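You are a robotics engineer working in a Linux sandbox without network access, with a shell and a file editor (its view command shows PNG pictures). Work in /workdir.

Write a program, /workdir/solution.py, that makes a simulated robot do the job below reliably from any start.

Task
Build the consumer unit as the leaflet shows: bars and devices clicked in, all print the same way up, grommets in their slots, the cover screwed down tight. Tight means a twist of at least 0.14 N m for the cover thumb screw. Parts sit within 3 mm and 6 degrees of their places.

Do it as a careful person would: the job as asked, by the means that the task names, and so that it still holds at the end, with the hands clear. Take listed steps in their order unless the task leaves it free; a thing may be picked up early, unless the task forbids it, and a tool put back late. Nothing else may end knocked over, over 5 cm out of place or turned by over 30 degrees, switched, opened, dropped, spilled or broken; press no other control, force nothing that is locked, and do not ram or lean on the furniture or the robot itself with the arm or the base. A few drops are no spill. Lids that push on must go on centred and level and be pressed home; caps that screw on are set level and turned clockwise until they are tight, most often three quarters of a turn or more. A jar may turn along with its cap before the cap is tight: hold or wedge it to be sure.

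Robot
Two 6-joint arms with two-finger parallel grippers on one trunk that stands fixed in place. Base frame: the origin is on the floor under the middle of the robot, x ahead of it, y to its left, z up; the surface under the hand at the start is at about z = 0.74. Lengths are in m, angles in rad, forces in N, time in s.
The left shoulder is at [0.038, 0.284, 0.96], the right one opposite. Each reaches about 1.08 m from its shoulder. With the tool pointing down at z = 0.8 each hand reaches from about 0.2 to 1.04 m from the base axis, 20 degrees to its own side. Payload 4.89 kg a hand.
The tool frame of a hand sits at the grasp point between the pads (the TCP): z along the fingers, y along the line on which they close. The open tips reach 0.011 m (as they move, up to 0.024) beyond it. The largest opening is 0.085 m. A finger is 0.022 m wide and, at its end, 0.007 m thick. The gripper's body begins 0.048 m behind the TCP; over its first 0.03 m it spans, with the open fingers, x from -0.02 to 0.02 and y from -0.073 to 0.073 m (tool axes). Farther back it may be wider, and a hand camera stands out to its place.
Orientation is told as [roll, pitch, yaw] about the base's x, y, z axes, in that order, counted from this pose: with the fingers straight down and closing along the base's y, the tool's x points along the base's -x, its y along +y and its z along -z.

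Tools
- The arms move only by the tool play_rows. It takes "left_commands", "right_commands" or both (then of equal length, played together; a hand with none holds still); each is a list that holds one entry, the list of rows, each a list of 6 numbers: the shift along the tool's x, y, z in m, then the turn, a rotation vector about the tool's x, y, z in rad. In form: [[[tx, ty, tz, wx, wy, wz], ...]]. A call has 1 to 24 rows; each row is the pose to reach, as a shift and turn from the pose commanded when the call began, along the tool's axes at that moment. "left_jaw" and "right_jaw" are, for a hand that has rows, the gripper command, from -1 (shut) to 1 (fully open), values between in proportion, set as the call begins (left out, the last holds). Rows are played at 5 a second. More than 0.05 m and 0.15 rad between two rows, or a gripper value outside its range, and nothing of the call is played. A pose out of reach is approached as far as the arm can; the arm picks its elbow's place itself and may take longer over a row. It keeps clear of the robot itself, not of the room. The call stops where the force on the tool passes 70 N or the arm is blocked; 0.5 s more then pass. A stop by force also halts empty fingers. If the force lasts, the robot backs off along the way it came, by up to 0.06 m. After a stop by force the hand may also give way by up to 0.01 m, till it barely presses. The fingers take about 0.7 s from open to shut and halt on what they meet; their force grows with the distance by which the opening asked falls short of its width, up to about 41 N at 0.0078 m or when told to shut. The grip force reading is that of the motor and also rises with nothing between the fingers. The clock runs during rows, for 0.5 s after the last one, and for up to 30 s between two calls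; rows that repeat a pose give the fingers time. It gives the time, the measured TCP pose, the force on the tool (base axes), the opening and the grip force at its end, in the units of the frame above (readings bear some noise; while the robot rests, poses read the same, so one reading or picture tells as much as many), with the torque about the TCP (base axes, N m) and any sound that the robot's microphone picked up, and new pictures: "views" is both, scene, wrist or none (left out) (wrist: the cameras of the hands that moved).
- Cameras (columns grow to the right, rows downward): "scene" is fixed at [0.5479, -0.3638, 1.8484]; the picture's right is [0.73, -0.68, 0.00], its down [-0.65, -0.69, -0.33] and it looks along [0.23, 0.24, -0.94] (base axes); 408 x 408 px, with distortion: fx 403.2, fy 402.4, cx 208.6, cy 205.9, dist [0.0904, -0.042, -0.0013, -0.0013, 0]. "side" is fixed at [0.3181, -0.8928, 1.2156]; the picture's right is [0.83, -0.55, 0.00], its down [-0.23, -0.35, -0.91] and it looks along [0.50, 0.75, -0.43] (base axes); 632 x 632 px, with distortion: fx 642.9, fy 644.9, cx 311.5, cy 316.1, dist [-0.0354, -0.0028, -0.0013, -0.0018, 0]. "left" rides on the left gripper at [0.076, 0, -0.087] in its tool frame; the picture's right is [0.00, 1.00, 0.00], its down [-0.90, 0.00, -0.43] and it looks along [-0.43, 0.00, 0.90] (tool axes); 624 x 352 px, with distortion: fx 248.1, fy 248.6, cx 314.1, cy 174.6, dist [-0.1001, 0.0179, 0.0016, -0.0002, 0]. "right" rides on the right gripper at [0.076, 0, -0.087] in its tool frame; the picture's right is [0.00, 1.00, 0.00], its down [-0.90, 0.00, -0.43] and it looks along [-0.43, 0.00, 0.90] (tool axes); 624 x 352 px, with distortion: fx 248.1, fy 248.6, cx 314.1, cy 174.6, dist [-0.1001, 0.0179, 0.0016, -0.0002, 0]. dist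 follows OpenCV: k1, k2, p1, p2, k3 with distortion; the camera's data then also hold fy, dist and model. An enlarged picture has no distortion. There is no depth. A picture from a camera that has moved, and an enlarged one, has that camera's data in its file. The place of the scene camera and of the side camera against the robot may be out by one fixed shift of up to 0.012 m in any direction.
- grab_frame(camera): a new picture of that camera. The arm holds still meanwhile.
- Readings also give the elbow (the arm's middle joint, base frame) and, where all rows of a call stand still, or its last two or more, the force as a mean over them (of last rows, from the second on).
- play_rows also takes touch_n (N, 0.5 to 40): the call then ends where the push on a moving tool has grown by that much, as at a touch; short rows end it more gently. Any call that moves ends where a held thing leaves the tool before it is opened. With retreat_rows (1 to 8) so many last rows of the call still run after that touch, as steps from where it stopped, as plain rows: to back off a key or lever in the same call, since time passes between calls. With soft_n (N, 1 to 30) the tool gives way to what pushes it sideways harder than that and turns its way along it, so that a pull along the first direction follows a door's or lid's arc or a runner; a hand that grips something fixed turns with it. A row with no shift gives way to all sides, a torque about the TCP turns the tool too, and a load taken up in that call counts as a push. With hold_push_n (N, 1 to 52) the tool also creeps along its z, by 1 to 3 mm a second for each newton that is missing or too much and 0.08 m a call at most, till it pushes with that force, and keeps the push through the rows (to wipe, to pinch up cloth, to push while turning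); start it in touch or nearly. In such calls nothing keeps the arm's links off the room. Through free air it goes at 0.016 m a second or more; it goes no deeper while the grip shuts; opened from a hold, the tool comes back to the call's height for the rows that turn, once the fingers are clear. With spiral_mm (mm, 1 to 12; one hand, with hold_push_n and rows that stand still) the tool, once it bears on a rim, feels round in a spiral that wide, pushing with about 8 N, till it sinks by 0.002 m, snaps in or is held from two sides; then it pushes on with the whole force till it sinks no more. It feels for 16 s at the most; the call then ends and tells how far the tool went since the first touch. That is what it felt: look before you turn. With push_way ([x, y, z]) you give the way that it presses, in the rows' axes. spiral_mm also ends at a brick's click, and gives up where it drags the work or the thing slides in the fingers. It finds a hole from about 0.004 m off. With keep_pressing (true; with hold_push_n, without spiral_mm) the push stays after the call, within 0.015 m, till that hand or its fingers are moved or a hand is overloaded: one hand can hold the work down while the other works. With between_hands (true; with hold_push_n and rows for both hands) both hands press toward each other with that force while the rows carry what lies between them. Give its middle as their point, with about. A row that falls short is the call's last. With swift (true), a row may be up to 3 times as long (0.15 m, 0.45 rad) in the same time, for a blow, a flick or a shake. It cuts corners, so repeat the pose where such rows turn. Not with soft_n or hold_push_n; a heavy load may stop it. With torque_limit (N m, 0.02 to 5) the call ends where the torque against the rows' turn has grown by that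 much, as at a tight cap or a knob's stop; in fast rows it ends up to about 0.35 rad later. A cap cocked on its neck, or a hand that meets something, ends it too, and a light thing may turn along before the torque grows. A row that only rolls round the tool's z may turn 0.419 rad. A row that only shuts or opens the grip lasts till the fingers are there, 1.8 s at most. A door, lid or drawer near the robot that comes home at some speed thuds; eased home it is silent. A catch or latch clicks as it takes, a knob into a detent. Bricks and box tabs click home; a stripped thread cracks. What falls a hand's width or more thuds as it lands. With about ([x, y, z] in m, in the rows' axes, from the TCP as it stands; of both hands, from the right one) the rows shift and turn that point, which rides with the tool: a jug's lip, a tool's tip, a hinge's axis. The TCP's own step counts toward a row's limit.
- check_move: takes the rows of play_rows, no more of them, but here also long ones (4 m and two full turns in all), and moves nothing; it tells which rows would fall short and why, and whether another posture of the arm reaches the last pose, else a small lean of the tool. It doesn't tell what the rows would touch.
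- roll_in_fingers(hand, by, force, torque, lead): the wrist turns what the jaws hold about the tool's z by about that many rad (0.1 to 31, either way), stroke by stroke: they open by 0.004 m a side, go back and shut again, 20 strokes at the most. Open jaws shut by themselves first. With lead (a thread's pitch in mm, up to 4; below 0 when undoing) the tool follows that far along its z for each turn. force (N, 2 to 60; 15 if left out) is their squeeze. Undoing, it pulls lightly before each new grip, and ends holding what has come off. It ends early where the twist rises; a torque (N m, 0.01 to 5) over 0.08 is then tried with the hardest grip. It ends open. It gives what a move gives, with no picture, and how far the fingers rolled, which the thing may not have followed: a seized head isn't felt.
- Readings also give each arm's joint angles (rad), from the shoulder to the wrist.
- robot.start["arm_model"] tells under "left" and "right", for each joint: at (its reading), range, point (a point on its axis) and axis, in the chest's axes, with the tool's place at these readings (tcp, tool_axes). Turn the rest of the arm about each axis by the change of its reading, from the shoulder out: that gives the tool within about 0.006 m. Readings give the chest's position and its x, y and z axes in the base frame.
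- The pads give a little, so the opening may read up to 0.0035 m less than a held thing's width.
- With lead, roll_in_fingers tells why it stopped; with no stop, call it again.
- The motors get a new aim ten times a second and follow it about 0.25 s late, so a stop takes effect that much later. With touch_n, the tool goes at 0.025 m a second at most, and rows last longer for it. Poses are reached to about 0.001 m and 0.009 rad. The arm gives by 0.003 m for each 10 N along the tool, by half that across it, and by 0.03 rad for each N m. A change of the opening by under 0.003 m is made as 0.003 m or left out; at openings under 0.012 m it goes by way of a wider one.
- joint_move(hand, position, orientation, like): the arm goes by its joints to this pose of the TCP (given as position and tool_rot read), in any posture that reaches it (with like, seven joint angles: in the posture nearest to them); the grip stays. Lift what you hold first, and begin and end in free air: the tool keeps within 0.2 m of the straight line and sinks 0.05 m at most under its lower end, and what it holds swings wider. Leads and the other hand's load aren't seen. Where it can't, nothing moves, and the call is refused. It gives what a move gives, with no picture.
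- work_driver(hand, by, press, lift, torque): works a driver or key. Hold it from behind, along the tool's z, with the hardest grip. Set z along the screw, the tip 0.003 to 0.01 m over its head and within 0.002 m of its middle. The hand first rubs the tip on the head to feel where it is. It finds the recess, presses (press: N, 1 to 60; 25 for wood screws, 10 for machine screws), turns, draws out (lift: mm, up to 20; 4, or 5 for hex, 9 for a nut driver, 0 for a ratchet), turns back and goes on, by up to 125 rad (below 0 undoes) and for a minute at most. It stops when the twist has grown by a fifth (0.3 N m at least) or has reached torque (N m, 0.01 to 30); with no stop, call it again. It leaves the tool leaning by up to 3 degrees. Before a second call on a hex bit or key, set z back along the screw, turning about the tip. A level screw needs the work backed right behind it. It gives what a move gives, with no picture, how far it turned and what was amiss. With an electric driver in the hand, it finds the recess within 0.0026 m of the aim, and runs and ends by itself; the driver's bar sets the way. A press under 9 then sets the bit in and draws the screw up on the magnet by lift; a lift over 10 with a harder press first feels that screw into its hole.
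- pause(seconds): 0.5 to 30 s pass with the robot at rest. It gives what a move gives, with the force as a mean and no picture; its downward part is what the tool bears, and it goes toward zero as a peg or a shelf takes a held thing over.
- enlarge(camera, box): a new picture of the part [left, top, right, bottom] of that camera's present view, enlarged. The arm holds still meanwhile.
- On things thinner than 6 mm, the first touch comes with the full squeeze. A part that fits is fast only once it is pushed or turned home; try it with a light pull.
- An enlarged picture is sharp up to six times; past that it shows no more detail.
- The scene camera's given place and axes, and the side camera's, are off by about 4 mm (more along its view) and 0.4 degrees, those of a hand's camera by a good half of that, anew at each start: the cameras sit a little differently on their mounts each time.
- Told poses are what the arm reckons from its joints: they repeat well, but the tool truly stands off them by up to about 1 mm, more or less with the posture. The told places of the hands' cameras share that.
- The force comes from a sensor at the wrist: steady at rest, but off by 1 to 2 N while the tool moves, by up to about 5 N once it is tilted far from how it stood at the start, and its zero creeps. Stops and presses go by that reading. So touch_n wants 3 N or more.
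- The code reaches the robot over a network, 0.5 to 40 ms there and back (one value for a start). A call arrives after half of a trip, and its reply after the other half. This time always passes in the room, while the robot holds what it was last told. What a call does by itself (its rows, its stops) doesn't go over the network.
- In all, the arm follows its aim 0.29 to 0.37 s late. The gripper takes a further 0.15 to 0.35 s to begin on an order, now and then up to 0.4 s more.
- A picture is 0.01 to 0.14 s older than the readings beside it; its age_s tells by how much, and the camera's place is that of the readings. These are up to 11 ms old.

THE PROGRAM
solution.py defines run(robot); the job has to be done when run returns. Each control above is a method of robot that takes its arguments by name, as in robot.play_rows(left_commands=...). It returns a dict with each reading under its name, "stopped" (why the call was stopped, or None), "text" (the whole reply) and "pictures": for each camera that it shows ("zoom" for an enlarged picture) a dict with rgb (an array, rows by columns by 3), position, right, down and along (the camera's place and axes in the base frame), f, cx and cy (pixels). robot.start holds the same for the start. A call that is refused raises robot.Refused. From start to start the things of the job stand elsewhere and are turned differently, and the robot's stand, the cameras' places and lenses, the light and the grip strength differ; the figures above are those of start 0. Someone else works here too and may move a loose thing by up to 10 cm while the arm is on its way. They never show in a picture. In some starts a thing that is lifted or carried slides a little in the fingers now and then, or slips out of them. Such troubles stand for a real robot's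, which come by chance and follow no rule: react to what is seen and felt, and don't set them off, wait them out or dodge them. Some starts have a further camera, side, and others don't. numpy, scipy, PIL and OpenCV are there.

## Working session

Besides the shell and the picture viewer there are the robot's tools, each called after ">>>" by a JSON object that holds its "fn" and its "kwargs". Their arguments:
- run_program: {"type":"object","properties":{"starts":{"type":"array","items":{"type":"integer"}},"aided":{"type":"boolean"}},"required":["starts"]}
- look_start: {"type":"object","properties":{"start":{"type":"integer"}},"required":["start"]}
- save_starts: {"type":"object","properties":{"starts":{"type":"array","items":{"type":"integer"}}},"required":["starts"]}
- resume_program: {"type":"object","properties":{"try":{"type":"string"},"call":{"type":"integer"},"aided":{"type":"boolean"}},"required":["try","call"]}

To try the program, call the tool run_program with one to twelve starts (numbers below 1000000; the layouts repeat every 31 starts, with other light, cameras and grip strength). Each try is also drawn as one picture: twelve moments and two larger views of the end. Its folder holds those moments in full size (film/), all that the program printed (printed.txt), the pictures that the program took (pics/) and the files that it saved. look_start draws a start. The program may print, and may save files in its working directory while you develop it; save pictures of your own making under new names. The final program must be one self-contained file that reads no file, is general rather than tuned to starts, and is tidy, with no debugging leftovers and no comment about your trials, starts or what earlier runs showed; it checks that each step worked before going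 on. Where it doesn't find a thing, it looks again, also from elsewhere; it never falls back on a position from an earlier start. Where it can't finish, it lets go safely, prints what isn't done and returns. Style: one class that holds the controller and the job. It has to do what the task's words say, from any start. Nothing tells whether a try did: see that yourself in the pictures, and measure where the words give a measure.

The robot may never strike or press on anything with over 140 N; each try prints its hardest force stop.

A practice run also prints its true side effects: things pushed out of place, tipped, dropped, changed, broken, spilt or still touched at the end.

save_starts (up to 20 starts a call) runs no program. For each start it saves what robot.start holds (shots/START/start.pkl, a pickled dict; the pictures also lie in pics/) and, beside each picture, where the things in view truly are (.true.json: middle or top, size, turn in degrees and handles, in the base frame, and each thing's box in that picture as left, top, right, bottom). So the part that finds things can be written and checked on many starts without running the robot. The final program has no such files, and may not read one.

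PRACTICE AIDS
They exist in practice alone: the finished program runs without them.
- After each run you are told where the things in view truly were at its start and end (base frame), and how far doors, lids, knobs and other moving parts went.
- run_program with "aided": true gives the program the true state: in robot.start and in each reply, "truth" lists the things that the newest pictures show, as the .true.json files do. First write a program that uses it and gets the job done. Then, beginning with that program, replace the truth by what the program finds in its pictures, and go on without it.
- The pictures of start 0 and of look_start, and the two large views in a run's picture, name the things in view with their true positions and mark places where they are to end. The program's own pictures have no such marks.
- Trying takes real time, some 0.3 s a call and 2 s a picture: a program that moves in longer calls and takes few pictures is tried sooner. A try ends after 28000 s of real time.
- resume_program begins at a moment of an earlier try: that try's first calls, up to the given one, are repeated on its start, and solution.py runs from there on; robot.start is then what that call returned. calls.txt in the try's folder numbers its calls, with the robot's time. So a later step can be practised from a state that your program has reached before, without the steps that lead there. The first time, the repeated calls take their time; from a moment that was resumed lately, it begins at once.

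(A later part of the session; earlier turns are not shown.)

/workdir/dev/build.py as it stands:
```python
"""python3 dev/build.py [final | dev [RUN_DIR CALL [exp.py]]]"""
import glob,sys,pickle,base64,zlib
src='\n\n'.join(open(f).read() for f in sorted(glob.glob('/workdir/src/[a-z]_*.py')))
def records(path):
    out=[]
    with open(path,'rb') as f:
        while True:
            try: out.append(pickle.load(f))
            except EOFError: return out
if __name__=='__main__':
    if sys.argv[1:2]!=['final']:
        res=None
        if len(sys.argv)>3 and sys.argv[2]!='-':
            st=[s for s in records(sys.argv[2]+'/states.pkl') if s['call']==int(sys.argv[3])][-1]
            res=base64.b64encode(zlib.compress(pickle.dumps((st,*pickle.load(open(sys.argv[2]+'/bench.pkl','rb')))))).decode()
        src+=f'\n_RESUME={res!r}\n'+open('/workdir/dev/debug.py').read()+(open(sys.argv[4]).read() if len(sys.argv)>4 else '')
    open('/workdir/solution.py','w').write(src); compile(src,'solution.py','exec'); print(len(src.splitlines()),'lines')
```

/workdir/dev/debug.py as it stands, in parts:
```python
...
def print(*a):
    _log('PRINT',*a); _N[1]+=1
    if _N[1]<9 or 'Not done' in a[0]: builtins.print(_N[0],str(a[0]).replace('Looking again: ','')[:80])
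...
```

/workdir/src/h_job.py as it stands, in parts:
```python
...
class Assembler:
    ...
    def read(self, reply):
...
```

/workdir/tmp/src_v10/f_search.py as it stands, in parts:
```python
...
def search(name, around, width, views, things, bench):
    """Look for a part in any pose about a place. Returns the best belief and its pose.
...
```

```bash
cd /workdir && for r in $(ls runs | cut -c1-3 | uniq | tail -14); do f=$(ls -d runs/${r}_* | head -1); echo "$r n=$(ls -d runs/${r}_* | wc -l) stress=$(grep -c -E '_HOOK\[0\] ?=' $f/solution.py) resume=$(grep -c "_RESUME=b" $f/solution.py) screwmoves=$(cat runs/${r}_*/log.txt 2>/dev/null | grep -c 'move screw') slips=$(cat runs/${r}_*/log.txt 2>/dev/null| grep -c 'screw slipped') miss=$(cat runs/${r}_*/log.txt 2>/dev/null| grep -c 'hold of the screw')"; done; grep -h -B9 "screw slipped" runs/02[45]_*/log.txt | cut -c1-170; grep -h -B4 "hold of the screw" runs/0*/log.txt | grep -E "move|grasp" | cut -c1-150
```

```text
010 n=1 stress=0 resume=0 screwmoves=0 slips=0 miss=0
011 n=1 stress=0 resume=0 screwmoves=0 slips=0 miss=0
013 n=1 stress=0 resume=0 screwmoves=1 slips=0 miss=0
014 n=1 stress=0 resume=0 screwmoves=1 slips=0 miss=0
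015 n=1 stress=0 resume=0 screwmoves=1 slips=0 miss=0
016 n=1 stress=0 resume=0 screwmoves=2 slips=0 miss=0
018 n=1 stress=0 resume=0 screwmoves=0 slips=0 miss=0
019 n=12 stress=0 resume=0 screwmoves=71 slips=4 miss=0
022 n=8 stress=0 resume=0 screwmoves=68 slips=29 miss=4
023 n=8 stress=0 resume=0 screwmoves=56 slips=14 miss=3
024 n=12 stress=0 resume=0 screwmoves=36 slips=2 miss=1
025 n=12 stress=0 resume=0 screwmoves=34 slips=1 miss=0
026 n=1 stress=0 resume=0 screwmoves=2 slips=0 miss=0
027 n=12 stress=0 resume=0 screwmoves=0 slips=0 miss=0
 543    991  slot #126 0.77 52
 543    991  slot #126 0.75 52
 543    991  slot #126 0.8 52
 543    991 ==  16 screw real 1345
 543    991 move screw left w 20 tilt -45 > 45 cost 17.1 final from [677.2 300.3 749.9] tip [1.1 0.0 7.1]
 545    996  confirm #127 screw 0.61 [-0.0 -2.4 0.7][-0.8 0.0 -0.0]
 548   1002  confirm #128 screw 0.54 [0.0 0.0 0.1][-2.4 0.0 -0.0]
 551   1006  grasp True w 0.0195 F [-0.2, -0.1, 0.3]
 553   1010   ! play_rows  stopped in row 7 (left hand): the held thing left the tool; the commanded pose is now the measured one
 553   1010 PRINT Looking again: the screw slipped in the fingers.
--
 535   1000  confirm #126 screw 0.66 
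 538   1005  confirm #127 screw 0.64 
 541   1010  grasp True w 0.0199 F [-2.7, -0.7, 1.9]
 545   1021  held #128 0.75 [-0.1 0.0 0.1][0.0 0.4 0.0]
 545   1021  case #128 0.77 300 [-0.3 -0.7 -0.3][0.0 -0.0 0.0]
 548   1024  held #129 0.76 [-0.1 0.0 0.2][0.0 0.3 -0.0]
 548   1024  case #129 0.78 291 [0.2 -0.2 -0.1][0.0 -0.0 -0.0]
 551   1028  feel calls 2 off [0.1 -0.2 14.4] F [-1.9, -0.6, 2.8]
 552   1032   ! play_rows  stopped in row 5 (left hand): the held thing left the tool; the commanded pose is now the measured one
 552   1032 PRINT Looking again: the screw slipped in the fingers.
--
 569   1206 ==  17 screw real 1440
 569   1206 move screw right w 20 tilt -45 > 45 cost 17.1 final from [671.2 -219.3 749.9] tip [1.1 0.0 7.1]
 571   1209  confirm #126 screw 0.81 [-0.0 2.1 2.7][-0.8 0.0 -0.0]
 574   1214  confirm #127 screw 0.82 
 577   1219  grasp True w 0.0192 F [0.1, -0.9, 0.2]
 581   1229  held #128 0.79 [-0.2 0.1 -4.9][-0.0 0.5 0.0]
 581   1229  case #128 0.82 211 [1.0 -1.3 -0.1][-0.1 0.0 0.0]
 584   1232  held #129 0.8 [-0.1 0.0 -0.0][-0.0 0.8 0.0]
 584   1232  case #129 0.83 238 [0.1 -0.2 -0.2][-0.1 0.0 0.0]
 587   1237 PRINT Looking again: the screw slipped in the fingers.
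1361   2692 move screw right w 20 tilt -30 > 60 cost 34.7  from [836.3 -162.3 753.2] tip [5.0 0.0 5.3]
1710   3374 move screw left w 20 tilt -15 > 30 cost 8.1 final from [570.5 -72.8 743.6] tip [-1.0 0.0 4.3]
 569   1020 move screw left w 20 tilt -30 > 60 cost 33.8  from [849.1 185.4 753.2] tip [5.0 0.0 5.3]
 610   1100 move screw left w 20 tilt -30 > 60 cost 33.8  from [856.0 184.1 753.2] tip [5.0 0.0 5.3]
 904   1692 move screw left w 20 tilt -25 > 60 cost 32.8  from [754.9 91.7 809.7] tip [5.0 0.0 5.3]
 530    970 move screw left w 20 tilt -30 > 60 cost 34.0  from [810.7 169.0 753.2] tip [5.0 0.0 5.3]
1219   2770 move screw left w 20 tilt 46 > 30 cost 8.6 final from [760.2 -122.2 806.7] tip [-1.0 0.0 4.3]
1205   2416 move screw right w 20 tilt -45 > 45 cost 17.1 final from [665.2 -288.3 749.9] tip [1.1 0.0 7.1]
```

```bash
cd /workdir && grep -l "off \[0.1 -0.2 14.4\]" runs/02[45]_*/log.txt; f=$(grep -l "off \[0.1 -0.2 14.4\]" runs/02[45]_*/log.txt); grep -A26 -B10 "off \[0.1 -0.2 14.4\]" $f | cut -c1-170; echo; echo spirals:; grep -n -B1 -A3 "spiral" runs/0*/log.txt | cut -c1-190 | head -60; r=$(basename $(dirname $f)); python3 dev/show.py $r 126 127 128 129; echo; python3 - <<'EOF'
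import glob,re,numpy as np
P=[]
for f in sorted(glob.glob('/workdir/runs/02[2345]_*/log.txt')):
    L=open(f).read().splitlines()
    for i,l in enumerate(L):
        if 'move screw' in l and 'final' in l:
            seq=[]
            for k in L[i+1:]:
                if ' == ' in k or 'PRINT' in k: break
                m=re.search(r'feel calls \d off \[\S+ \S+ (\S+)\]',k)
                if m: seq.append(float(m[1]))
            if seq: P.append(seq)
print(len(P),sorted(P,key=lambda s:s[0]))
EOF
```

```text
runs/024_start23/log.txt
 533    994  slot #125 0.83 52
 533    994 ==  16 screw real 1350
 533    994 move screw left w 20 tilt -45 > 45 cost 17.1 final from [652.1 171.8 749.9] tip [1.1 0.0 7.1]
 535   1000  confirm #126 screw 0.66 
 538   1005  confirm #127 screw 0.64 
 541   1010  grasp True w 0.0199 F [-2.7, -0.7, 1.9]
 545   1021  held #128 0.75 [-0.1 0.0 0.1][0.0 0.4 0.0]
 545   1021  case #128 0.77 300 [-0.3 -0.7 -0.3][0.0 -0.0 0.0]
 548   1024  held #129 0.76 [-0.1 0.0 0.2][0.0 0.3 -0.0]
 548   1024  case #129 0.78 291 [0.2 -0.2 -0.1][0.0 -0.0 -0.0]
 551   1028  feel calls 2 off [0.1 -0.2 14.4] F [-1.9, -0.6, 2.8]
 552   1032   ! play_rows  stopped in row 5 (left hand): the held thing left the tool; the commanded pose is now the measured one
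 552   1032 PRINT Looking again: the screw slipped in the fingers.
 552   1032 recover screw w 0.0 at [784.8 143.0 803.4]
 585   1075  confirm #130 case 0.38 
 585   1075  confirm #130 screw 0.15 
 594   1108   search screw 0.025 0.68 [794.7 137.8 801.8][-3.1 -0.0 13.9] 7 s
 594   1108  hunt #144..148 screw last [784.8 143.0 803.4] True 30 s ['[720.3 279.9 749.9][43.5 82.2 -43.5]', '[794.7 137.8 801.8][-3.1 -0.0 13.9]']
 594   1108 survey #130 88 s; missing [] case ['[843.0 18.8 740.0][-0.0 -0.0 -96.5]']
 594   1108 ==  16 screw real 1494
 594   1108  press screw at [794.7 137.7 801.0]
 598   1126  feel calls 2 off [0.4 0.1 19.1] F [-0.4, -0.2, 1.1]
 599   1127  push 8  [0.0 0.0 -0.1] F [-1.6, 0.6, 8.3] w 0.0
 603   1133  case #148 0.68 384 [-0.5 1.0 -0.1][0.0 0.0 -0.9]
 603   1133  misfit [0.2 -0.2 0.2][-1.7 -0.0 6.2] snapped False
 603   1133 == tighten 16 screw real 1522
 605   1136  case #149 0.8 232 [0.5 0.0 -0.3][0.0 -0.0 -0.0]
 608   1204  roll 18.8 False z [89.8 87.7] w 0.0291 strokes: 7
 610   1206  case #150 0.82 483 [-0.4 -0.7 0.4][0.0 -0.0 -0.0]
 613   1277  roll 18.8 False z [87.5 86.2] w 0.0291 strokes: 7
 615   1278  case #151 0.81 476 [0.0 -0.1 0.4][0.0 -0.0 -0.0]
 618   1301   ! roll_in_fingers  the twist at the wrist rose to the torque asked for
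 618   1301  roll 18.8 True z [85.7 85.6] w 0.0291 stopped: the twist at the wrist rose to the torque asked for
 620   1302  case #152 0.72 274 [0.0 0.6 0.1][0.1 -0.1 0.1]
 621   1304 ==  17 screw real 1777
 621   1304 move screw left w 20 tilt 45 > -45 cost 21.4 final from [720.3 279.9 749.9] tip [0.0 0.0 6.0]
 623   1307  confirm #153 screw 0.79 

spirals:
runs/024_start128/log.txt-293- 558   1084   ! play_rows  stopped in row 5 (left hand): it sank and bears again, or is held from two sides; the commanded pose is now the measured one
runs/024_start128/log.txt:294: 558   1084  push 6 {'spiral_mm': 3} [0.3 -1.2 -9.9] F [-0.5, 0.5, 2.0] w 0.0197
runs/024_start128/log.txt-295- 559   1086  push 8  [0.0 0.1 -0.1] F [-1.7, 0.5, 8.0] w 0.0197
runs/024_start128/log.txt-296- 563   1091  case #121 0.73 151 [0.4 0.1 1.0][-0.0 0.1 0.2]
runs/024_start128/log.txt-297- 563   1091  misfit [-1.4 0.3 -0.7][-0.3 1.3 -0.2] snapped False
--
runs/025_start172/log.txt-392- 832   1700   ! play_rows  stopped in row 5 (left hand): it sank and bears again, or is held from two sides; the commanded pose is now the measured one
runs/025_start172/log.txt:393: 832   1700  push 6 {'spiral_mm': 3} [0.7 0.0 -9.9] F [1.3, -2.5, 3.4] w 0.0196
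runs/025_start172/log.txt-394- 833   1702  push 8  [-0.1 0.0 -0.1] F [-0.2, -1.6, 8.8] w 0.0196
runs/025_start172/log.txt-395- 837   1707  case #224 0.78 59 [0.2 -0.1 0.3][0.0 -0.0 0.1]
runs/025_start172/log.txt-396- 837   1707  misfit [-1.5 -0.3 -1.7][0.4 0.5 -0.5] snapped False

25 [[-0.3], [-0.2], [0.6], [1.8], [2.0], [2.1], [2.4], [2.5], [2.8], [2.9], [3.0], [3.0], [3.0], [3.2], [3.2], [3.3], [3.3], [3.4], [3.5], [4.1], [5.3], [5.4], [12.7], [12.8], [14.4]]
```

View /workdir/tmp/v.png

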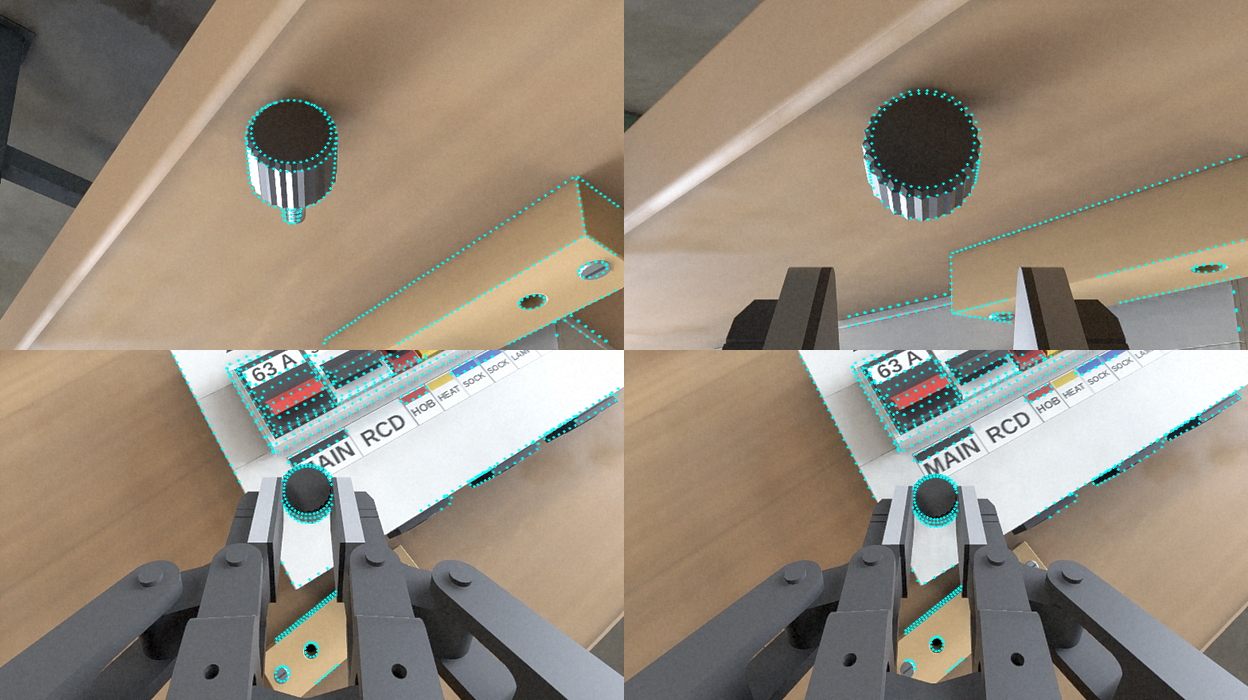

